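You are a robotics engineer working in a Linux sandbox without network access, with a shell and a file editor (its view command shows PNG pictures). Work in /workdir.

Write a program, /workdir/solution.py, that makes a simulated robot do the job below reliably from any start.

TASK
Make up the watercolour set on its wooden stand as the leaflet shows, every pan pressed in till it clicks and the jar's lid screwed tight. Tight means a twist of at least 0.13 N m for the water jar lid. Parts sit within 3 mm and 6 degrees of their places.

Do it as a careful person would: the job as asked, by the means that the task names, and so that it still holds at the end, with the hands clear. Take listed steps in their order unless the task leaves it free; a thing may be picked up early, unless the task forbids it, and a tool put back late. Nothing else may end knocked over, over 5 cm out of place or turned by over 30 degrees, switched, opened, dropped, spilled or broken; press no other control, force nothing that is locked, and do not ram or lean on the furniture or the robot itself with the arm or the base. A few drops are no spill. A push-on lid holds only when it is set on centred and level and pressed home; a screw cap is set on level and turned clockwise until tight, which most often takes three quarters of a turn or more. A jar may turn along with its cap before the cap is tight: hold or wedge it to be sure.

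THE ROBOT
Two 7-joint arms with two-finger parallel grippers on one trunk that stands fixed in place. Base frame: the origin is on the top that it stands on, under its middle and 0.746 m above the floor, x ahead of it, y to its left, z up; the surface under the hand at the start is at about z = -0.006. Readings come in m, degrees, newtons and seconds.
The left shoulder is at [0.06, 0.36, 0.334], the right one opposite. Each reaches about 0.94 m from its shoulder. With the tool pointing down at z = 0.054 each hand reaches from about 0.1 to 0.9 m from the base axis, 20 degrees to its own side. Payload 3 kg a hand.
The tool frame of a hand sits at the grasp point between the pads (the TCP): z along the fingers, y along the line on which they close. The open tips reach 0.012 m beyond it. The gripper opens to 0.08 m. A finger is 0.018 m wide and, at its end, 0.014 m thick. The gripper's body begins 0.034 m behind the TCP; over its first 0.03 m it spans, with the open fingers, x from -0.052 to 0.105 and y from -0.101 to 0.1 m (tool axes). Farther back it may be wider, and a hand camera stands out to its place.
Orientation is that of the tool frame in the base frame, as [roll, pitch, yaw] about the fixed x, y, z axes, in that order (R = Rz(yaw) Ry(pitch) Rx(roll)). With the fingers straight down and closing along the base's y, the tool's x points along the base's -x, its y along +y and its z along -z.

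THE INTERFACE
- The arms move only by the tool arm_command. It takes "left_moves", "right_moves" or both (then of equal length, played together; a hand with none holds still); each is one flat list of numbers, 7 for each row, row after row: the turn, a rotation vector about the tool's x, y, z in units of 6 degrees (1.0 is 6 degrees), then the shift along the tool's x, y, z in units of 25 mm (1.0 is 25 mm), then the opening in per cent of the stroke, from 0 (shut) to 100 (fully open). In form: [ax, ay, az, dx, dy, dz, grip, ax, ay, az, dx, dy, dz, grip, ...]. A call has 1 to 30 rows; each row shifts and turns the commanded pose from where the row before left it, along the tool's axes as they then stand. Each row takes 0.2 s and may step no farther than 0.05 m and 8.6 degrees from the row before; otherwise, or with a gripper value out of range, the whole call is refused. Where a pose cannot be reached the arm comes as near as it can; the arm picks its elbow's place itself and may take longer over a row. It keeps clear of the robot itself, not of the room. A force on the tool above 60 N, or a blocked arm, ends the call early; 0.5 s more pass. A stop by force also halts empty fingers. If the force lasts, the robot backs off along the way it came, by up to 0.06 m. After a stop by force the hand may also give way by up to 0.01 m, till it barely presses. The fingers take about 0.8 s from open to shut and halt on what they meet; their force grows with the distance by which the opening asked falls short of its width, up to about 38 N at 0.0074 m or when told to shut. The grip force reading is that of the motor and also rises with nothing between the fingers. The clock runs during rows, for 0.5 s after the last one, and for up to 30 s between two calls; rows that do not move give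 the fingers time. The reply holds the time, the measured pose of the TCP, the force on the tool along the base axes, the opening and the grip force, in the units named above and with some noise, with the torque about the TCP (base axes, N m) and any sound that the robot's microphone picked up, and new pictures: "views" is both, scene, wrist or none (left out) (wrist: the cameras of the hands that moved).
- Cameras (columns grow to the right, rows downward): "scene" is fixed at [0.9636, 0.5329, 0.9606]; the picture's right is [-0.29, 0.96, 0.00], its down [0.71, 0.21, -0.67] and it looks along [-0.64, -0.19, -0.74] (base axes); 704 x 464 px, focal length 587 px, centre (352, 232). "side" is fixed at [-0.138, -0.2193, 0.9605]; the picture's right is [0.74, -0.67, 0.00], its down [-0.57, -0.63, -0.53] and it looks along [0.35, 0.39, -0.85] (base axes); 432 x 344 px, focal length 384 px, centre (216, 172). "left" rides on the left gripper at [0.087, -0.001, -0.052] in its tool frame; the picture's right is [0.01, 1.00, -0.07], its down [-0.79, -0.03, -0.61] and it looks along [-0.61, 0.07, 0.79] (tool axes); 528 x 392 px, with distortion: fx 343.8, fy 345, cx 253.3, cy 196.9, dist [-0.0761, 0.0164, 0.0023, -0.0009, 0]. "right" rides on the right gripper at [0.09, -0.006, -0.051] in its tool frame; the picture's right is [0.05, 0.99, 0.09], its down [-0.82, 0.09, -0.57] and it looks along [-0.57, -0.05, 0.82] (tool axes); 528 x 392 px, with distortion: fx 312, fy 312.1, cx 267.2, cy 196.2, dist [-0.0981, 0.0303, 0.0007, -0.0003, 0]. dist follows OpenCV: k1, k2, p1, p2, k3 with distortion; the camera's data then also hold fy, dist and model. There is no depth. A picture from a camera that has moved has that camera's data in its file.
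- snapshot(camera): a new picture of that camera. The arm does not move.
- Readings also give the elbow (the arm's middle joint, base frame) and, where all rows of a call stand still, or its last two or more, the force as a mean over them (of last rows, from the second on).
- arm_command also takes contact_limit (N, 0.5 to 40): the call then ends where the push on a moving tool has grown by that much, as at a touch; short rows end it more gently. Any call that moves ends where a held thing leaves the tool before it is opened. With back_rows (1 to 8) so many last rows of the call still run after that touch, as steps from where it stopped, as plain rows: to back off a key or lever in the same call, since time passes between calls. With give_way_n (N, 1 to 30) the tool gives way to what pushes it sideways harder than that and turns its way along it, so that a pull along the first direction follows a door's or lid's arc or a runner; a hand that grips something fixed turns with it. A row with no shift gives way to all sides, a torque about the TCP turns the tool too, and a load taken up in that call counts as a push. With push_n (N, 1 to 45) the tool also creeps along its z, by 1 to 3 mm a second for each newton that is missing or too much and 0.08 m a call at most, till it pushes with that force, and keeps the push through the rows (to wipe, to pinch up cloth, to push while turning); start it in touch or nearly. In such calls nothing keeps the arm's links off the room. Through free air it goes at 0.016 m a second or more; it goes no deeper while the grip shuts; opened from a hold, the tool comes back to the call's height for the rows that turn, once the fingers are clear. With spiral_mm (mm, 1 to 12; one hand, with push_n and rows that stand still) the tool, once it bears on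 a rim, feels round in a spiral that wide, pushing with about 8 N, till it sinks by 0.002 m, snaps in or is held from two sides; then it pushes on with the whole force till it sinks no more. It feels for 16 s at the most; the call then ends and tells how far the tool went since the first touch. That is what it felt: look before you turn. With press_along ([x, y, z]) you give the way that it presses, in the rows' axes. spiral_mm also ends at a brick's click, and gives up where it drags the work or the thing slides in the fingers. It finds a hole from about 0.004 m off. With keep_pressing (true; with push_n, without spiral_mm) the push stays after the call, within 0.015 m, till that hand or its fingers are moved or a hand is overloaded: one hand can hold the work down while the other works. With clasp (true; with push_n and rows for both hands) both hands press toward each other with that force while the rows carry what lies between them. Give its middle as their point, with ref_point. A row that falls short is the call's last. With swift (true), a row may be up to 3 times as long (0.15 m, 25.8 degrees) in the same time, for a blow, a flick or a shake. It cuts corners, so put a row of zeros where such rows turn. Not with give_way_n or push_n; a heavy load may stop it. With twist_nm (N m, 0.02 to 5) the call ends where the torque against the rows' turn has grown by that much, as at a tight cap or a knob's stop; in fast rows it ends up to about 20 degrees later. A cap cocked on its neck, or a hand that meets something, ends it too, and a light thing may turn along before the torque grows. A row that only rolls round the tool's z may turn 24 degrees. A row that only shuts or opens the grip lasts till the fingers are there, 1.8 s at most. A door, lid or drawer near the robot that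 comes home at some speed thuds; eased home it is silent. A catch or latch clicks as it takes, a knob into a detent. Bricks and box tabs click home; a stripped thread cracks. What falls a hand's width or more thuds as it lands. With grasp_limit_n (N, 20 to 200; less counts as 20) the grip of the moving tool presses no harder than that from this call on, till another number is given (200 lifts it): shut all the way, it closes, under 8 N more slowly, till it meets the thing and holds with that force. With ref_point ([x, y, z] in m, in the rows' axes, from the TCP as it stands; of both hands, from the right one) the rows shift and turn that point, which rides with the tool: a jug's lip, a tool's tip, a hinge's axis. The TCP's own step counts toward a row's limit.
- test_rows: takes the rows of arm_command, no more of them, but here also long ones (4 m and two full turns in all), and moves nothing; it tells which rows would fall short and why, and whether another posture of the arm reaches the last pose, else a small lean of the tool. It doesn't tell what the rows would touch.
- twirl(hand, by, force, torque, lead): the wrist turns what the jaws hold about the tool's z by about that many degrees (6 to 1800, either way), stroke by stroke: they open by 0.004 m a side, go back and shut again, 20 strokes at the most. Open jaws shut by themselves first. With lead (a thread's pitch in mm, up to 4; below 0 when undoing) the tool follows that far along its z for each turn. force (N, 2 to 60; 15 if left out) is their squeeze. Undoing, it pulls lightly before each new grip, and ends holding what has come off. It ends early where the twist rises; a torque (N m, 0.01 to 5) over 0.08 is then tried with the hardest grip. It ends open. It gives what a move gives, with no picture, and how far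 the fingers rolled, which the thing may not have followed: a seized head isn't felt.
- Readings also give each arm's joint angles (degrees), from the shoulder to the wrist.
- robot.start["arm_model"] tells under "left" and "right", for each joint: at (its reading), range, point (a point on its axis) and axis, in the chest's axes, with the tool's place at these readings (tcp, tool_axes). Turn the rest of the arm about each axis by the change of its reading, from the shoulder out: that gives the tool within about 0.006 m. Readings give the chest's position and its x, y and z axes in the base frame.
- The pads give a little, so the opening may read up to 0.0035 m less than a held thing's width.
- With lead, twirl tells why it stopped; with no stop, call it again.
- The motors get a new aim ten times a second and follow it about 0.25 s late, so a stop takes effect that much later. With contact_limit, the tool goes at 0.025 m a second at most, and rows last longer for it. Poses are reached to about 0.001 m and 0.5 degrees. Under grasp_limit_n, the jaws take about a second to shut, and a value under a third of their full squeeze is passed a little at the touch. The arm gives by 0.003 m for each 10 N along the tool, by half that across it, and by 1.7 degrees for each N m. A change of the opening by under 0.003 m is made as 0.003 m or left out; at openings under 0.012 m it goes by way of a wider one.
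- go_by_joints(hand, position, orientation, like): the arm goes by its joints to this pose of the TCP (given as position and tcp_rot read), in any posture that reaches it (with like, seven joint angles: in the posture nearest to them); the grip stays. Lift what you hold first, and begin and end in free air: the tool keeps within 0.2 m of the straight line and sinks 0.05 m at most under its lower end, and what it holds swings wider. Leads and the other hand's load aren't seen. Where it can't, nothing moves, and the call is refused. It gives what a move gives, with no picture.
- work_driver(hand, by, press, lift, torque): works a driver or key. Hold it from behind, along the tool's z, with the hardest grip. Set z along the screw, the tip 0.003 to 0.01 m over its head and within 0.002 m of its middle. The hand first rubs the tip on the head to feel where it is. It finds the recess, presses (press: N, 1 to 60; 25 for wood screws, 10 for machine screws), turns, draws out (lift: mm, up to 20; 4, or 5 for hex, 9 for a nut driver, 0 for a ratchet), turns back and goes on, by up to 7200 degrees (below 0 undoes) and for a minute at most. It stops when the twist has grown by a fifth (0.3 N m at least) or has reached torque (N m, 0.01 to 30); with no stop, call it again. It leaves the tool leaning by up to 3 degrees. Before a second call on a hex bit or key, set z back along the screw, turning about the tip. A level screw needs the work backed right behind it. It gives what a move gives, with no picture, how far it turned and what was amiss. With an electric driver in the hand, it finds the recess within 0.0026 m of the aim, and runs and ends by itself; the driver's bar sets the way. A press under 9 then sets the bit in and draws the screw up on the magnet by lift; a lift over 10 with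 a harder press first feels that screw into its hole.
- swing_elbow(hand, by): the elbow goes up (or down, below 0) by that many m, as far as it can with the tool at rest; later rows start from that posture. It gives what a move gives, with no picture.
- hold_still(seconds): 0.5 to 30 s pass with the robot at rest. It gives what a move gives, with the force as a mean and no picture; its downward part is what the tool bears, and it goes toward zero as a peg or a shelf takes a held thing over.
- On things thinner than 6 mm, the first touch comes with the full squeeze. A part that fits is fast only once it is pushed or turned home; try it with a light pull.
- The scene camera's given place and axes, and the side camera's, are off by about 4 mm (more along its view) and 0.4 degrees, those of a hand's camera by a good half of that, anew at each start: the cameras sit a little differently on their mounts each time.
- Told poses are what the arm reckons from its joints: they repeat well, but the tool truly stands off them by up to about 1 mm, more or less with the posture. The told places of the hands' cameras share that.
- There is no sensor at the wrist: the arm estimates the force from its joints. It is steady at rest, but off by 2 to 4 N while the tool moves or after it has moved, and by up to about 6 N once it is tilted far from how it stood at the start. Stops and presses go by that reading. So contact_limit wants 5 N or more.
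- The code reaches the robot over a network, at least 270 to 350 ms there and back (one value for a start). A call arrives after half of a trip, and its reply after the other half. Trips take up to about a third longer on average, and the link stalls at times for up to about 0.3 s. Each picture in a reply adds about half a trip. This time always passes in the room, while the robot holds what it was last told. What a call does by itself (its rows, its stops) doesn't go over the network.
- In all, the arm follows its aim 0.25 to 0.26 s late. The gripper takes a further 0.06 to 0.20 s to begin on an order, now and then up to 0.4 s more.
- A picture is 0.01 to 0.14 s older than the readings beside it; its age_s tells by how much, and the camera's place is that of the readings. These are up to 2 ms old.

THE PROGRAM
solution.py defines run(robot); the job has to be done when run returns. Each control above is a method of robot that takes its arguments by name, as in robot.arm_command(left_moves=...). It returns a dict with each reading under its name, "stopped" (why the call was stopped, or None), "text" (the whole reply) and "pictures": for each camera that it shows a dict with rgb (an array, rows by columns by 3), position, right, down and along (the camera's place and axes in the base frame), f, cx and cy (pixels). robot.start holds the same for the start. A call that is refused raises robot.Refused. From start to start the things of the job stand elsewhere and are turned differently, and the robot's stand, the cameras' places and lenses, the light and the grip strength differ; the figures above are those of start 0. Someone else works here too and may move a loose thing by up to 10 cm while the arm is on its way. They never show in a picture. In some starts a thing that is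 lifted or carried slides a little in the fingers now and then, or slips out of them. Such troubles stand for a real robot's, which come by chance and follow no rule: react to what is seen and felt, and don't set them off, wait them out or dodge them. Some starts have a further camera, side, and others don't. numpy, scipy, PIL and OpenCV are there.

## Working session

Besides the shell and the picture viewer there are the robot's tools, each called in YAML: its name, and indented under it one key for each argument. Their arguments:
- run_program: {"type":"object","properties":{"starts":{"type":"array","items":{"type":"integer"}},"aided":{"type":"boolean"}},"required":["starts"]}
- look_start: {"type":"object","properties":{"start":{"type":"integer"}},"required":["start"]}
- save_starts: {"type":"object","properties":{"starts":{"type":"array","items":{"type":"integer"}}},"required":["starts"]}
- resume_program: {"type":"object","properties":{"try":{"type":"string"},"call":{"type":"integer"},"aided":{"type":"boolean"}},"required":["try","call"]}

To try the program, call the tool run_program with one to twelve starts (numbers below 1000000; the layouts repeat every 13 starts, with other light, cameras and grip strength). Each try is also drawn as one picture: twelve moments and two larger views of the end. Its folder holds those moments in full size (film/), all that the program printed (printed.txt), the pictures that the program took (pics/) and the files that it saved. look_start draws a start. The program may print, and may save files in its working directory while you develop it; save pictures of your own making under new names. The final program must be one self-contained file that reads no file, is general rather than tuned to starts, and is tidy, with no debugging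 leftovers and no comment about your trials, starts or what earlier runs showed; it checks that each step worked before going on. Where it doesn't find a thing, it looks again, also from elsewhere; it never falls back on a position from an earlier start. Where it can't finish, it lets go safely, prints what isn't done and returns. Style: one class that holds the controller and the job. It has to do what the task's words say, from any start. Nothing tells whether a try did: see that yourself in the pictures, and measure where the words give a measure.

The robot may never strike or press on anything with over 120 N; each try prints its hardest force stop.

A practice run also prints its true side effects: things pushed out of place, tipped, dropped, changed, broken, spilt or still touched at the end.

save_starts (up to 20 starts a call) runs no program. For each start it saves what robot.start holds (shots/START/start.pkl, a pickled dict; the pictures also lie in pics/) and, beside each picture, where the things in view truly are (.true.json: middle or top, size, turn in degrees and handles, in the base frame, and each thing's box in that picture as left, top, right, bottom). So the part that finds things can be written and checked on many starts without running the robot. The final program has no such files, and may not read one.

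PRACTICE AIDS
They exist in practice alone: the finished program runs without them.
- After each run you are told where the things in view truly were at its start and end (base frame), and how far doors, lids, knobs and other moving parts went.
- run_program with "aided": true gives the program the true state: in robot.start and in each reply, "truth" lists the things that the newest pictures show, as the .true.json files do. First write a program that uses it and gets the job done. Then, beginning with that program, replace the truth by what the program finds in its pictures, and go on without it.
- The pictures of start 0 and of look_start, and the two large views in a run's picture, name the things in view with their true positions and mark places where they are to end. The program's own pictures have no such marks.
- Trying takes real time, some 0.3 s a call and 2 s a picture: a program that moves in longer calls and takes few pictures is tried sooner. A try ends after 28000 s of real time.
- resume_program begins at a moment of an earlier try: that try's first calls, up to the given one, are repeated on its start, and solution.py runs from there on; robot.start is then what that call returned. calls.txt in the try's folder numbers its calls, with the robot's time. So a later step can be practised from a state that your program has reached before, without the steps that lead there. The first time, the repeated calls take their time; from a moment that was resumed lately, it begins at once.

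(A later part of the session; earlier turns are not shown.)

```bash
cd /workdir && ls src exp && wc -l src/* && cat src/10_geometry.py src/20_arm.py
```

```text
exp:
full.py
lib0.py
logger.py
stock.py
survey.py

src:
10_geometry.py
20_arm.py
30_vision.py
40_models.py
45_parts.py
50_control.py
60_looking.py
70_planning.py
80_work.py
   85 src/10_geometry.py
  111 src/20_arm.py
  242 src/30_vision.py
   78 src/40_models.py
  109 src/45_parts.py
  252 src/50_control.py
  251 src/60_looking.py
   69 src/70_planning.py
  214 src/80_work.py
 1411 total
"""Makes up the watercolour set on its wooden stand as the leaflet shows.

Lengths are in millimetres and angles in degrees; a pose is a 4 x 4 matrix in the base frame.
"""
from itertools import islice
from types import SimpleNamespace as Record

import cv2
import numpy as np
from scipy.ndimage import gaussian_filter1d
from scipy.optimize import linear_sum_assignment
from scipy.sparse.csgraph import dijkstra
from scipy.spatial.transform import Rotation

# ---------------------------------------------------------------- geometry

X, Y, Z = range(3)
norm = np.linalg.norm
inv = np.linalg.inv


def shift(x=0.0, y=0.0, z=0.0):
    pose = np.eye(4)
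    pose[:3, 3] = x, y, z
    return pose


def turn(axis, degrees):
    """A turn about a coordinate axis; an array of angles gives an array of poses."""
    angle = np.radians(degrees)
    pose = np.zeros(np.shape(angle) + (4, 4))
    i, j = (axis + 1) % 3, (axis + 2) % 3
    pose[..., axis, axis] = pose[..., 3, 3] = 1
    pose[..., i, i] = pose[..., j, j] = np.cos(angle)
    pose[..., j, i] = np.sin(angle)
    pose[..., i, j] = -pose[..., j, i]
    return pose


def to_pose(vector):
    """The pose of a shift and a rotation vector."""
    pose = shift(*vector[:3])
    pose[:3, :3] = cv2.Rodrigues(np.radians(vector[3:6]))[0]
    return pose


def to_vector(pose):
    return np.r_[pose[:3, 3], Rotation.from_matrix(pose[:3, :3]).as_rotvec(degrees=True)]


def apply(pose, points):
    return np.asarray(points, float) @ np.swapaxes(pose[..., :3, :3], -1, -2) + pose[..., None, :3, 3]


def heading_of(pose, axis=X):
    return np.degrees(np.arctan2(pose[Y, axis], pose[X, axis]))


def solid(pose, half=(0, 0, 0), radius=0.0, pad=0.0):
    """A box about a pose, widened by radius around its z and by pad all round."""
    return np.r_[inv(pose)[:3].ravel(), half, radius, pad]


def distances(points, solids):
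    """Signed distances from points (..., 3) to each solid."""
    solids = np.asarray(solids, np.float32)
    flat = np.reshape(points, (-1, 3)).astype(np.float32)
    x, y, z = (np.abs(flat @ solids[:, 4 * i:4 * i + 3].T + solids[:, 4 * i + 3]) - solids[:, 12 + i]
               for i in (X, Y, Z))

    def corner(a, b):
        return np.sqrt(np.maximum(a, 0) ** 2 + np.maximum(b, 0) ** 2) + np.minimum(np.maximum(a, b), 0)

    gaps = corner(corner(x, y) - solids[:, 15], z) - solids[:, 16]
    return gaps.reshape(np.shape(points)[:-1] + (len(solids),))


def clearance(centres, radii, solids, far=60.0):
    """The least gap between each set of balls (..., n, 3) and the solids, counted up to far."""
    low, high = centres.reshape(-1, 3).min(0), centres.reshape(-1, 3).max(0)
    near = distances((low + high) / 2, solids) < norm(high - low) / 2 + np.max(radii) + far
    gaps = distances(centres, np.asarray(solids)[near]).min(-1, initial=1e4) - radii
    return np.minimum(gaps.min(-1), far)


# ---------------------------------------------------------------- the robot's shape and reach

SIDES = {'left': 1, 'right': -1}
OTHER = {'left': 'right', 'right': 'left'}
MIRROR = np.outer([1, -1, 1, 1], [1, -1, 1, 1])  # the left arm is the right one's mirror image
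SHOULDER = shift(60, -360, 334)
UPPER_ARM, FOREARM, WRIST = (82.5, 0, 316), (-82.5, 0, 384), (-88, 0, 207)
JOINT_RANGE = np.array([[-164, 164], [-99, 99], [-164, 164], [28, 174], [-164, 164], [-33, 179], [-209, 119]])
JOINT_COMFORT = np.array([25, 15, 25, 12, 25, 20, 20])
PARKED = np.array([-60.0, -38, 0, 128, 0, 90, -45])
STROKE = 80.0
LENS = shift(89, 0, -52) @ turn(Y, -32)  # about where a hand camera sits, z into its free view

# Balls (x, y, z, radius) that cover the links from the shoulder to the wrist, in the links' frames.
LINK_BALLS = [np.array(balls, float) for balls in (
    [(0, 55, 0, 72), (0, -55, 0, 72), (0, 0, 100, 65), (0, 0, 170, 60)],
    [(-82, 0, -80, 60), (-40, 30, -30, 60), (0, 55, 0, 60)],
    [(0, -55, 0, 60), (-45, -30, 40, 60), (-82, 0, 95, 60)],
    [(0, 0, -230, 58), (0, 25, -180, 50), (0, 60, -130, 35), (0, 80, -80, 33), (0, 75, 0, 55)],
    [(0, 0, 0, 56), (-44, 0, 0, 50), (-88, 0, -35, 52), (-88, 0, 15, 52)])]
HAND_BALLS = np.array([(0, 0, -140, 47), (-38, -38, -125, 35), (-35, 0, -60, 23), (60, 0, -75, 15), (97, 0, -65, 25)]
                      + [(0, y, z, 30) for y in (-76, -40, 0, 40, 76) for z in (-62, -92)], float)
ARM_RADII = np.vstack(LINK_BALLS + [HAND_BALLS])[:, 3]
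UPPER_BALLS, WRIST_BALLS, TOOL_BALLS = slice(0, 4), slice(14, None), slice(19, None)

MAST = [solid(shift(0, 0, 15), (0, 0, 30), 52), solid(shift(0, 0, 65), (0, 0, 22), 40),
        solid(shift(-23, 0, 97), (92, 28, 11)), solid(shift(-87, 0, 104), (0, 0, 17), 30),
        solid(shift(-3, 0, 100) @ turn(Y, -14) @ shift(z=450), (0, 0, 450), 19)]
FEET = {side: [solid(shift(60, 360 * sign, 60), (0, 0, 70), 76), solid(shift(60, 360 * sign, 200), (0, 0, 70), 64),
               solid(shift(-25, 360 * sign, 40), (45, 70, 50), 25)] for side, sign in SIDES.items()}
PLATES = [solid(shift(25, 355 * sign, -20), (135, 96, 20)) for sign in SIDES.values()]


def tool_pose(point, heading, lean=0.0):
    """Fingers down with the hand camera looking toward heading; lean raises the camera's side."""
    return shift(*point) @ turn(Z, heading) @ turn(Y, 180 + np.asarray(lean))


def link_frames(side, joints):
    """The frames of the five links and of the tool for postures (..., 7)."""
    q = np.moveaxis(np.asarray(joints, float), -1, 0)
    frames = [SHOULDER @ turn(Z, q[0]) @ turn(Y, q[1])]
    for step in (turn(Z, q[2]) @ shift(*UPPER_ARM), turn(Y, q[3]), shift(*FOREARM) @ turn(Z, q[4]),
                 turn(Y, q[5]), shift(*WRIST) @ turn(Z, q[6])):
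        frames.append(frames[-1] @ step)
    return frames if side == 'right' else [frame * MIRROR for frame in frames]


def arm_balls(side, frames):
    flip = [1, -SIDES[side], 1]
    return np.concatenate([apply(frame, balls[:, :3] * flip)
                           for frame, balls in zip(frames, LINK_BALLS + [HAND_BALLS])], -2)


def self_clearance(balls):
    gaps = norm(balls[..., UPPER_BALLS, None, :] - balls[..., None, WRIST_BALLS, :], axis=-1)
    return (gaps - ARM_RADII[UPPER_BALLS, None] - ARM_RADII[WRIST_BALLS]).min((-1, -2))


def gripper_points(opening):
    """Points on the fingers and on the underside of the gripper, in the tool frame."""
    fingers = [(x, sign * (opening / 2 + y), z) for sign in (-1, 1) for x in (-9, -3, 3, 9)
               for z, thick in ((12, 14), (2, 14), (-8, 15), (-20, 21)) for y in (0, thick / 2, thick)]
    body = [(x, y, z) for y in np.linspace(-101, 101, 13) for x, z in ((-16, -34), (16, -34), (-29, -62), (29, -62))]
    cameras = [(x, y, z) for y in (-18, 18) for x, z in ((-35, -36), (-52, -42), (80, -48), (105, -42), (120, -62))]
    return np.array(fingers + body + cameras, float)


def postures(side, poses):
    """Postures (..., n, 7) that give each tool pose, over a sweep of the last joint; NaN where there is none."""
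    poses = np.asarray(poses) if side == 'right' else np.asarray(poses) * MIRROR
    q7 = np.arange(-206.0, 118, 3)
    wrist = inv(SHOULDER) @ poses[..., None, :, :] @ (turn(Z, -q7) @ inv(shift(*WRIST)))
    reach = np.einsum('...ij,...i->...j', wrist[..., :3, :3], wrist[..., :3, 3])
    upper, fore = norm(UPPER_ARM), norm(FOREARM)
    upper_angle, fore_angle = np.arctan2(UPPER_ARM[X], UPPER_ARM[Z]), np.arctan2(FOREARM[X], FOREARM[Z])
    found = []
    with np.errstate(invalid='ignore', divide='ignore'):
        bend = np.arccos(((reach ** 2).sum(-1) - upper ** 2 - fore ** 2) / (2 * upper * fore))
        q4 = np.degrees(bend + upper_angle - fore_angle)
        across = upper * np.sin(fore_angle - bend) + FOREARM[X]
        along = upper * np.cos(fore_angle - bend) + FOREARM[Z]
        swivel = np.arcsin(-reach[..., Y] / across)
        for twist in (swivel, np.copysign(np.pi, swivel) - swivel):
            q6 = np.degrees(np.arctan2(across * np.cos(twist), along) - np.arctan2(reach[..., X], reach[..., Z]))
            q5, q6 = np.degrees(twist), (q6 + 90) % 360 - 90
            r = wrist @ turn(Y, -q6) @ turn(Z, -q5) @ turn(Y, -q4)
            for sign in (1, -1):
                q1 = np.degrees(np.arctan2(sign * r[..., Y, Z], sign * r[..., X, Z]))
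                q2 = np.degrees(sign * np.arccos(r[..., Z, Z]))
                q3 = np.degrees(np.arctan2(sign * r[..., Z, Y], -sign * r[..., Z, X]))
                found.append(np.stack([q1, q2, q3, q4, q5, q6, q7 + 0 * q1], -1))
    found = np.concatenate(found, -2)
    found[~((found > JOINT_RANGE[:, 0] + 1.5) & (found < JOINT_RANGE[:, 1] - 1.5)).all(-1)] = np.nan
    return found


def strain(joints):
    """How awkward postures are: near the joints' ends or with the elbow swung out."""
    margin = np.minimum(joints - JOINT_RANGE[:, 0], JOINT_RANGE[:, 1] - joints)
    cost = 4 * (np.maximum(1 - margin / JOINT_COMFORT, 0) ** 2).sum(-1)
    cost += (joints[..., 4] / 80) ** 2 + (joints[..., 2] / 90) ** 2 + np.maximum(1 - joints[..., 3] / 70, 0)
    cost += 4 * np.sin(np.radians(joints[..., 1:3])).prod(-1) ** 2
    return np.nan_to_num(cost, nan=np.inf)


def crowding(gap, least, ample):
    """A cost that is nil for an ample gap and infinite under the least one."""
    return np.where(gap < least, np.inf, 3 * np.maximum((ample - gap) / (ample - least), 0) ** 2)
```

```bash
cd /workdir && cat src/50_control.py
```

```text
# ---------------------------------------------------------------- the job

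HOVER = 100.0  # how far from a part the hand begins and ends its work on it
SURVEY = [(280, 430, 0, 25), (400, 200, 0, 5), (230, 70, -40, 20)]  # the left hand's first views: x, y, heading, lean
LET_GO = 3.5  # how much wider than a part the fingers open beside its neighbours
PRESS, TIGHT = 52.0, 0.2  # the hardest press on a pan in N, and the twist for the lid in N m
LEANS = (0, 12, -12, 24, -24, 36, 48, 60)
LIKE, SURE = 16.0, 0.5  # the greatest colour misfit and the least edge quality of a part that is recognised


def require(condition, trouble):
    if not condition:
        raise RuntimeError(trouble)


def backed(pose, way):
    """A tool pose drawn back by that way: first straight up, then along the fingers."""
    return shift(z=min(way, 20)) @ pose @ shift(z=min(20 - way, 0))


def tips_at(height, heading, lean):
    """The tool pose that has the fingertips over the origin, reaching down to that height."""
    pose = tool_pose((0, 0, 0), heading, lean) @ shift(z=-8)
    return shift(z=height - apply(pose, spots((-9, 9), [0], 12))[:, Z].min()) @ pose


def width_in(kind, grip):
    """How wide a part is between the fingers."""
    return 2 * (kind.half[X] if kind.round else np.abs(grip[:3, Y]) @ kind.half)


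def viewing(target, distance, heading, lean):
    """The tool pose at which the hand camera looks at the target from that distance."""
    return tool_pose(target, heading, lean) @ shift(*-LENS[:3, 3] - distance * LENS[:3, Z])


class WatercolourJob:
    """Drives both arms, keeps track of the things on the table and does the job."""

    def __init__(self, robot):
        self.robot = robot
        self.state = dict(robot.start)
        self.sounds = []
        self.aim = {side: self.tool(side) for side in SIDES}  # the commanded poses, which rows start from
        self.opening = {side: STROKE for side in SIDES}
        self.mount = {side: np.eye(4) for side in SIDES}  # corrections to the hand cameras' told places
        self.cast = {side: np.ones(3) for side in SIDES}  # how each hand camera shows grey
        self.side = 'left'  # the arm at work
        self.stand = self.size = self.table = self.easel = None
        self.parts = []
        self.bare_spots = []  # where parts have lain, and others can be set down
        self.balked = []  # the hands and tool poses with which something went wrong
        self.work = None  # the tool pose at which the hand is at work, for as long as it is down among the things
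        self.held = self.hold = None  # the part in the fingers and its pose in the tool frame

    # ------------------------------------------------------------ controller

    def call(self, control, **arguments):
        reply = getattr(self.robot, control)(**arguments)
        self.state.update(reply)
        self.sounds.append(str(reply.get('heard')))
        return reply

    def tool(self, side=None):
        side = side or self.side
        pose = shift(*np.multiply(self.state[side + '_position'], 1000))
        pose[:3, :3] = Rotation.from_euler('xyz', self.state[side + '_tcp_rot'], degrees=True).as_matrix()
        return pose

    def joints(self, side):
        return np.array(self.state[side + '_joint angles'], float)

    def width(self):
        return 1000 * self.state[self.side + '_gripper_width']

    def force(self):
        return np.array(self.state[self.side + '_contact_force'], float)

    def rows(self, goals, pace):
        """Rows that lead in straight lines through the goals, pace millimetres each at the most."""
        rows, here = [], self.aim[self.side]
        for goal in goals:
            start, way = here, to_vector(inv(here) @ goal)
            count = int(max(norm(way[:3]) / pace, norm(way[3:]) / 6)) + 1
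            for i in range(1, count + 1):
                step = to_vector(inv(here) @ start @ to_pose(way * i / count))
                rows += [*step[3:] / 6, *step[:3] / 25, 100 * self.opening[self.side] / STROKE]
                here = here @ to_pose(step)
        return [float(number) for number in rows]

    def glide(self, *goals, pace=20.0, **options):
        """Moves the tool in straight lines through the goals; with none, it stands still for a row."""
        goals = goals or [self.aim[self.side]]
        rows = self.rows(goals, pace)
        for first in range(0, len(rows), 7 * 30):
            reply = self.call('arm_command', **{self.side + '_moves': rows[first:first + 7 * 30]}, **options)
            if reply['stopped']:
                break
        self.aim[self.side] = self.tool() if reply['stopped'] else goals[-1]
        return reply

    def nudge(self, *goals, **options):
        """Glides through the goals, making up for how far the tool now stands off its commanded pose."""
        lag = inv(self.tool()) @ self.aim[self.side]
        return self.glide(*(goal @ lag for goal in goals), **options)

    def set_opening(self, opening):
        self.opening[self.side] = min(opening, STROKE)
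        self.glide()

    def take_picture(self):
        data = self.glide(views='wrist')['pictures'][self.side]
        return make_picture(data, self.side, self.tool(), self.width(), self.mount[self.side])

    # ------------------------------------------------------------ keeping clear

    def fixtures(self):
        solids = MAST + FEET['left'] + FEET['right']
        return solids + self.easel_solids()

    def easel_solids(self):
        if self.easel is None:
            return []
        size = norm(self.easel[:3, X])
        return [solid(self.easel @ SHEET @ scaling(1 / size) @ shift(z=-40), (*np.multiply(SHEET_SIZE, size / 2) + 4, 40))]

    def things(self, but=None):
        """The stand and the parts as solids."""
        solids = [solid(self.stand @ shift(z=-20), (*np.multiply(BOARD, self.size / 2), 20))]
        solids += [solid(self.stand @ shift(*np.multiply(rest, self.size)), np.multiply(REST_HALF, self.size)) for rest in RESTS]
        for part in self.parts:
            if part.found and part is not but:
                half = part.kind.half
                solids.append(solid(part.pose, (0, 0, half[Z]), half[X]) if part.kind.round else solid(part.pose, half))
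        return solids

    def tall_things(self, side, other_posture):
        other = OTHER[side]
        balls = arm_balls(other, link_frames(other, other_posture))
        return (MAST + FEET[other] + self.easel_solids()
                + [solid(shift(*ball), pad=radius) for ball, radius in zip(balls, ARM_RADII)])

    def low_things(self):
        """A layer that holds everything on the table, and the easel too for as long as that is not found."""
        return [solid(np.eye(4), (3000, 3000, 310 if self.easel is None else self.table + 55))]

    def arm_gap(self, side, frames, tall):
        """The least gap between the arm in each posture and the robot or the room."""
        balls = arm_balls(side, frames)
        links = slice(UPPER_BALLS.stop, TOOL_BALLS.start)
        return np.min([clearance(balls, ARM_RADII, tall), self_clearance(balls),
                       clearance(balls[..., WRIST_BALLS, :], ARM_RADII[WRIST_BALLS], FEET[side]),
                       clearance(balls[..., links, :], ARM_RADII[links], self.low_things())], 0)

    def best_postures(self, side, tracks):
        """For tracks of tool poses (n, k, 4, 4): the cost of each and the posture to begin it in."""
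        options = postures(side, tracks)
        options = np.take_along_axis(options, np.argsort(strain(options))[..., :24, None], -2)
        costs = strain(options)
        valid = np.isfinite(costs)
        if valid.any():
            costs[valid] += crowding(self.arm_gap(side, link_frames(side, options[valid]), self.tall_things(side, PARKED)), 8, 45)
        total = costs[:, -1]
        for k in range(tracks.shape[1] - 2, -1, -1):
            steps = np.nan_to_num(np.abs(options[:, k, :, None] - options[:, k + 1, None]).max(-1))
            total = np.maximum(costs[:, k], (total[:, None] + (steps / 45) ** 2).min(-1))
        total = total + 0.2 * costs[:, 0] + np.nan_to_num(np.abs(options[:, 0] - self.joints(side)).max(-1)) / 400
        return total.min(1), options[np.arange(len(total)), 0, total.argmin(1)]

    def hand_points(self):
        """Points on the working hand and on what it holds, in the tool frame."""
        points = gripper_points(self.width())
        if self.held:
            points = np.vstack([points, apply(self.hold, box_corners(-self.held.kind.half, self.held.kind.half))])
        return points

    def gaps(self, joints, tall):
        """For postures of the working arm: the gaps of the hand to the table's things and to the rest, and of the arm."""
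        frames = link_frames(self.side, joints)
        points = apply(frames[-1], self.hand_points())
        return np.array([clearance(points, 0, self.low_things()), clearance(points, 0, tall + FEET[self.side]),
                         self.arm_gap(self.side, frames, tall)])

    def way_is_clear(self, start, end, tall):
        """Whether turning all joints evenly from one posture to the other keeps clear of everything."""
        share = np.linspace(0, 1, int(np.abs(end - start).max() / 3) + 3)[:, None]
        joints = start + share * (end - start)
        path = link_frames(self.side, joints)[-1][:, :3, 3]
        if (norm(path - path[0] - share * (path[-1] - path[0]), axis=1).max() > 180
                or path[:, Z].min() < min(path[0, Z], path[-1, Z]) - 35):
            return False
        return all(gaps.min() >= min(25, gaps[0] - 2, gaps[-1] - 2) for gaps in self.gaps(joints, tall))

    def route(self, goal, refused):
        """Postures that lead to the goal by clear joint moves, leaving out the refused moves."""
        side = self.side
        start, tall = self.joints(side), self.tall_things(side, self.joints(OTHER[side]))
        nodes = [(swing, lean, 0, bend, 0, 180 - lean - bend, roll) for swing in range(-105, 141, 35)
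                 for lean, bend in ((-55, 140), (-30, 130), (5, 100)) for roll in (-160, -50, 60)]
        for share in (0, 0.5, 1):
            near = start + share * (goal - start)
            pose = link_frames(side, near)[-1]
            aside = [shift(z=lift) @ pose for lift in (50, 120, 220, 330)] + [backed(pose, 90)]
            aside += [shift(x, y, 50) @ pose for x, y in ((-90, 0), (90, 0), (0, -90), (0, 90))]
            for options in postures(side, aside):
                costs = strain(options) + np.nan_to_num(np.abs(options - near).max(-1)) / 30
                if np.isfinite(costs.min()):
                    nodes.append(options[costs.argmin()])
        nodes = np.vstack([start, goal, np.array(nodes)[self.gaps(nodes, tall).min(0) > 30]])
        lengths = np.abs(nodes[:, None] - nodes).max(-1) + 60
        for end in refused:
            lengths[0, np.abs(nodes - end).max(-1) < 3] = 0
        clear = set()
        while True:
            before = dijkstra(lengths, indices=0, return_predecessors=True)[1]
            require(before[1] >= 0, 'the arm has no clear way')
            chain = [1]
            while chain[0] != 0:
                chain.insert(0, before[chain[0]])
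            for a, b in zip(chain, chain[1:]):
                if (a, b) not in clear and not self.way_is_clear(nodes[a], nodes[b], tall):
                    lengths[a, b] = lengths[b, a] = 0
                    break
                clear.add((a, b))
            else:
                return nodes[chain[1:]]

    def travel(self, goal):
        """Takes the arm to a posture through free air."""
        refused = []
        for _ in range(10):
            for stop in self.route(goal, refused):
                pose = link_frames(self.side, stop)[-1]
                angles = Rotation.from_matrix(pose[:3, :3]).as_euler('xyz', degrees=True)
                try:
                    reply = self.call('go_by_joints', hand=self.side, position=(pose[:3, 3] / 1000).tolist(),
                                      orientation=angles.tolist(), like=stop.tolist())
                except self.robot.Refused:
                    refused.append(stop)
                    break
                self.aim[self.side], refused = self.tool() if reply['stopped'] else pose, []
                require(not reply['stopped'], 'the arm was stopped on its way')
            else:
                return
        raise RuntimeError('the arm refuses the way')

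    def use(self, side):
        """Makes this arm the one at work; the other one goes out of its way."""
        if side != self.side:
            self.travel(PARKED)
            self.side = side
```

```bash
cd /workdir && cat src/70_planning.py src/80_work.py
```

```text
    # ------------------------------------------------------------ planning

    def efforts(self, side, tools, openings, part=None):
        """The cost of bringing the fingers to each of the tool poses, and the posture to hover in before it."""
        tracks = np.stack([backed(tools, way) for way in (HOVER, 60, 20, 0)], 1)
        costs = 5 * (1 + tools[:, Z, Z])
        things, fixtures = self.things(part) + PLATES, self.fixtures()
        for i, (track, opening) in enumerate(zip(tracks, openings)):
            points = gripper_points(opening)
            margins, points = 4 * (points[:, Z] < -30), apply(track, points)
            costs[i] += crowding((points[..., Z] - margins).min() - self.table, -2, 0)
            costs[i] += crowding((distances(points, things) - margins[:, None]).min((0, 1)), -1, 5).sum()
            costs[i] += crowding(distances(points, fixtures).min(), 2, 25)
            costs[i] += 2 * sum(hand == side and norm(to_vector(inv(pose) @ track[-1])) < 20 for hand, pose in self.balked)
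        starts, clear = np.zeros((len(tools), 7)), np.isfinite(costs)
        if clear.any():
            more, starts[clear] = self.best_postures(side, tracks[clear][:, [0, 2, 3]])
            costs[clear] += more
        return costs, starts

    def hover_over(self, place, headings, leans, opening, part=None, sides=None):
        """Takes a hand over a place and returns the tool pose that has its fingertips there."""
        tools = np.array([place @ tips_at(0, heading, lean) for lean in leans for heading in headings])
        options = [(cost + 1.5 * (side != self.side), side, tool, start) for side in sides or [self.side]
                   for tool, cost, start in zip(tools, *self.efforts(side, tools, [opening] * len(tools), part))]
        cost, side, tool, start = min(options, key=lambda option: option[0])
        require(np.isfinite(cost), 'no hand gets there')
        self.balked.append((side, tool))
        self.use(side)
        self.travel(start)
        self.balked.pop()
        self.opening[side] = opening
        return tool

    def grips_at(self, part, pose):
        """The ways to hold the part at a pose, with their costs."""
        kind = part.kind
        keys = [(heading, lean) for lean in LEANS for heading in range(0, 360, 180 if kind.long else min(kind.symmetry, 90))]
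        grips = np.array([tips_at(kind.tips - kind.half[Z], *key) for key in keys])
        openings = [width_in(kind, grip) + LET_GO for grip in grips]
        return [Record(cost=cost, side=side, heading=heading, lean=lean, grip=grip, posture=start) for side in SIDES
                for (heading, lean), grip, cost, start in zip(keys, grips, *self.efforts(side, pose @ grips, openings, part))
                if np.isfinite(cost)]

    def best_move(self, kind, takes, puts):
        """The cheapest pair of a grip to take a part with and one to put it down with that are the same hold on it."""
        moves = [Record(cost=take.cost + put.cost + 0.7 * (take.side != self.side), take=take, put=put, spot=None)
                 for take in takes for put in puts
                 if (take.side, take.lean) == (put.side, put.lean) and (take.heading - put.heading) % kind.symmetry == 0]
        return min(moves, key=lambda move: move.cost, default=Record(cost=np.inf))

    def plan(self, part):
        """The next move for a part: to its seat or, where no one grip does for that, to a spot on the way."""
        kind = part.kind
        takes, puts = self.grips_at(part, part.pose), self.grips_at(part, self.stand @ part.seat)
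        best = self.best_move(kind, takes, puts)
        shape = moved(turn(Z, heading_of(self.stand)), kind.outline)[:, POINT] * [1, 1, 0]
        for spot in [(self.stand @ shift(65 * self.size, 25 * self.size))[:3, 3]] + self.bare_spots:
            if best.cost > 4 + min(take.cost for take in takes + [best]) + min(put.cost for put in puts + [best]) \
                    and distances(spot + shape + (0, 0, 7), self.things(part) + self.fixtures()).min() > 5:
                pose = shift(*spot) @ shift(z=kind.half[Z]) @ turn(Z, heading_of(self.stand))
                there = self.grips_at(part, pose)
                move = self.best_move(kind, takes, there)
                move.cost, move.spot = move.cost + self.best_move(kind, there, puts).cost + 2, pose
                best = min(best, move, key=lambda option: option.cost)
        require(np.isfinite(best.cost), f'no hand can bring the {part.name} to its place')
        log('PLAN', part.name, best.take.side, best.take.heading, best.put.heading, best.take.lean, best.take.cost, best.put.cost, None if best.spot is None else best.spot[:3, 3], best.take.posture.round(), best.put.posture.round())  #D
        return best

    # ------------------------------------------------------------ handling

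    def track(self, part, pictures, spread):
        """Brings a part's pose up to date with close pictures, and tells whether it is still about where it was."""
        solids = self.things(part)[1:] + self.fixtures()
        fit = fit_pose(pictures, part.kind.edges, part.pose, (spread, spread, 1.5, 0, 0, spread), solids)
        last = fit_pose(pictures[-1:], part.kind.edges, fit.pose, (0.3, 0.3, 0, 0, 0, 0), solids)
        unlike = min(self.misfits([part], picture, fit.pose, solids)[0] for picture in pictures)
        part.found = last.quality > 0.7 * SURE and fit.shown > 0.25 and unlike < LIKE
        log('  track', part.name, part.found, 'q', fit.quality, last.quality, 'shown', fit.shown, 'col', unlike, fit.values, fit.pose[:3, 3])  #D
        if part.found:
            part.pose = fit.pose
        return part.found

    def track_hold(self, picture):
        """Finds how the part sits in the fingers."""
        middle = shift(*self.hold[:3, 3])
        edges = moved(inv(middle) @ self.hold, self.held.kind.edges)
        firm, slid = (fit_pose([picture], edges, picture.tool @ middle, spread)
                      for spread in ((1, 0.5, 0, 0, 0, 0.3), (3, 0.5, 3, 0.3, 6, 0.3)))
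        fit = slid if slid.quality > firm.quality + 0.12 else firm
        log('  hold', fit is slid, firm.quality, firm.values, slid.quality, slid.values)  #D
        self.hold = inv(picture.tool) @ fit.pose @ inv(middle) @ self.hold
        self.held.pose = picture.tool @ self.hold

    def arrive(self, *goals, **options):
        self.nudge(*goals, **options)
        require(norm(to_vector(inv(self.tool()) @ goals[-1])) < 3.5, 'the hand does not get there')

    def withdraw(self, tool):
        """Draws the hand back from its work at that tool pose."""
        self.glide(*(backed(tool, way) for way in (20, HOVER) if way == HOVER or self.tool()[Z, 3] < tool[Z, 3] + way))

    def check_held(self):
        require(self.width() > 4, f'the {self.held.name} slipped out of the fingers')

    def take(self, part, move):
        """Looks at the part from close by, grips it and lifts it."""
        part.pose = part.pose @ turn(Z, move.take.heading - move.put.heading)
        grip = move.put.grip
        width = width_in(part.kind, grip)
        self.use(move.take.side)
        self.travel(move.take.posture)
        self.work = part.pose @ grip
        self.opening[self.side] = min(width + 12, STROKE)
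        pictures = [self.take_picture()]
        require(self.track(part, pictures, 4), f'the {part.name} is no longer there')
        self.arrive(backed(part.pose @ grip, 20))
        pictures.append(self.take_picture())
        require(self.track(part, pictures, 2), f'the {part.name} is no longer there')
        self.work = part.pose @ grip
        for slack in (12, 8, LET_GO):
            self.opening[self.side] = min(width + slack, STROKE)
            if distances(apply(self.work, gripper_points(width + slack)), self.things(part)[1:] + self.fixtures()).min() > 1:
                break
        self.arrive(self.work, pace=4, contact_limit=9)
        self.set_opening(0)
        require(-4 < self.width() - width < 2, f'the {part.name} is not squarely in the fingers')
        self.hold = inv(self.tool()) @ part.pose
        askew = to_vector(self.hold @ grip)
        self.hold = shift(*self.hold[:3, 3] * [1, 0, 1]) @ turn(Y, askew[4]) @ inv(shift(*-grip[:3, 3]) @ grip)
        self.held, part.seated = part, False
        log('  gripped', self.width() - width, askew)  #D
        self.withdraw(self.work)
        self.work = None
        self.check_held()

    def put(self, part, move):
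        """Carries the part over its place, lines it up by sight, lowers it and lets go."""
        def goal():
            return (self.stand @ part.seat if move.spot is None else move.spot) @ inv(self.hold)

        def look():
            picture = self.take_picture()
            self.check_held()
            self.track_hold(picture)
            if move.spot is None:
                self.track_stand(picture)
            self.work = goal()

        self.travel(move.put.posture)
        look()
        self.arrive(backed(goal(), HOVER), backed(goal(), 20))
        look()
        self.sounds.clear()
        for aside in ((0, 0), (0.8, 0), (-0.8, 0), (0, 0.7), (0, -0.7), (1.6, 0), (-1.6, 0)):
            self.arrive(backed(goal(), 8) @ shift(*aside))
            look()
            aim = goal() @ shift(*aside)
            self.nudge(backed(aim, 7), backed(aim, -1), pace=1.2, contact_limit=7)
            self.check_held()
            miss = to_vector(inv(goal()) @ self.tool())
            log('  INSERT', part.name, aside, miss, self.force())  #D
            if self.tool()[Z, 3] - goal()[Z, 3] < 3 or move.spot is not None:
                break
            self.glide(backed(goal(), 12))
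        else:
            raise RuntimeError(f'the {part.name} does not go into its place')
        self.let_go()
        part.seated = move.spot is None

    def let_go(self):
        """Eases off and opens the fingers just clear of what they hold."""
        self.held.pose = self.tool() @ self.hold
        self.glide(shift(z=self.tool()[Z, 3] - self.aim[self.side][Z, 3]) @ self.aim[self.side])
        self.set_opening(self.width() + LET_GO + 1)
        self.held = None

    def leave(self, part):
        """Draws the hand back from a part, and tells from pictures on the way whether that sits in its place."""
        self.glide(backed(self.work, 20), pace=8)
        self.opening[self.side] = 60
        pictures = [self.take_picture()]
        self.withdraw(self.work)
        self.work = None
        pictures.append(self.take_picture())
        self.track_stand(pictures[-1])
        return self.check_seat(part, pictures)

    def check_seat(self, part, pictures):
        found = self.track(part, pictures, 2)
        off = to_vector(inv(self.stand @ part.seat) @ part.pose)
        half = part.kind.symmetry / 2
        twist = 0 if part.kind.round else (off[5] + half) % (2 * half) - half
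        part.seated = found and norm(off[:2]) < 2.5 and abs(off[Z]) < 2.7 and abs(twist) < 4
        log('  SEAT', part.name, part.seated, off)  #D
        return part.seated

    def heard_click(self):
        return any('snap' in sound or 'click' in sound for sound in self.sounds)

    def press(self, part):
        """Presses a pan home with the shut fingers, harder and harder until it clicks."""
        top = self.stand @ part.seat @ shift(z=part.kind.half[Z] + 1)
        if self.work is not None and self.work[Z, Z] < -0.97:
            self.glide(backed(self.work, 15), pace=8)
            self.work = top @ tips_at(0, heading_of(inv(top) @ self.work) + 180, np.degrees(np.arcsin(self.work[Z, X])))
        else:
            if self.work is not None:
                self.withdraw(self.work)
            self.work = self.hover_over(top, range(0, 360, 90), (0, 12, -12), 0, part, SIDES)
        self.set_opening(0)
        self.arrive(backed(self.work, 4))
        self.nudge(backed(self.work, -4), pace=2)
        for _ in range(10):
            if self.heard_click() or abs(self.force()[Z]) > PRESS - 3:
                break
            deeper = min((PRESS - abs(self.force()[Z])) / 3.3, 4)
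            self.glide(shift(*0.1 * self.force()[:2], -deeper) @ self.aim[self.side], pace=2)
        log('  PRESSED', part.name, self.heard_click(), self.force(), to_vector(inv(self.work) @ self.tool()))  #D
        self.glide(backed(self.work, 2), pace=5)

    def tighten(self, part):
        """Screws the lid down on the jar, which its square well keeps from turning."""
        kind = part.kind
        if self.work is not None:
            self.leave(part)
        self.work = self.hover_over(part.pose @ shift(z=kind.tips - kind.half[Z]), range(0, 360, 30), [0],
                                    2 * kind.half[X] + 10, part, SIDES)
        self.arrive(backed(self.work, 20))
        self.take_picture()  #D
        self.arrive(self.work, pace=4, contact_limit=9)
        reply = self.call('twirl', hand=self.side, by=720, force=20, torque=TIGHT, lead=3)
        log(reply['text'])  #D
        self.aim[self.side] = self.tool()
        self.opening[self.side] = self.width()

    def recover(self):
        """Gets the hand free and clear after a mishap; what it still holds goes back down first."""
        if self.held and self.width() <= 4:
            self.held.pose, self.held.found, self.held = self.tool(), False, None
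        if self.held:
            self.nudge(shift(z=self.table - self.tool()[Z, 3]) @ self.tool(), pace=3, contact_limit=7)
            self.work = self.tool()
            self.held.found = False
            self.let_go()
        elif self.work is not None:
            self.set_opening(max(self.opening[self.side], self.width() + LET_GO + 1))
        if self.work is not None:
            self.withdraw(self.work)
        self.work = None

    def install(self, part):
        """Brings a part to its place and makes it fast there, trying again after each mishap."""
        for _ in range(6):
            dump(self)  #D
            move = None
            try:
                if not part.found:
                    self.search([part], [])
                if not part.seated:
                    move = self.plan(part)
                    self.take(part, move)
                    self.put(part, move)
                if part.seated and part.kind.name == 'pan':
                    self.press(part)
                if part.seated and part.kind.name == 'lid':
                    self.tighten(part)
                if self.leave(part):
                    part.done = True
                    return
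            except RuntimeError as trouble:
                log('TROUBLE', trouble)  #D
                if move:
                    self.balked.append((self.side, (self.stand @ part.seat if self.held else part.pose) @ move.put.grip))
                self.recover()
        raise RuntimeError(f'the {part.name} could not be fitted')

    def run(self):
        self.take_stock()
        for part in self.parts:
            self.install(part)
```

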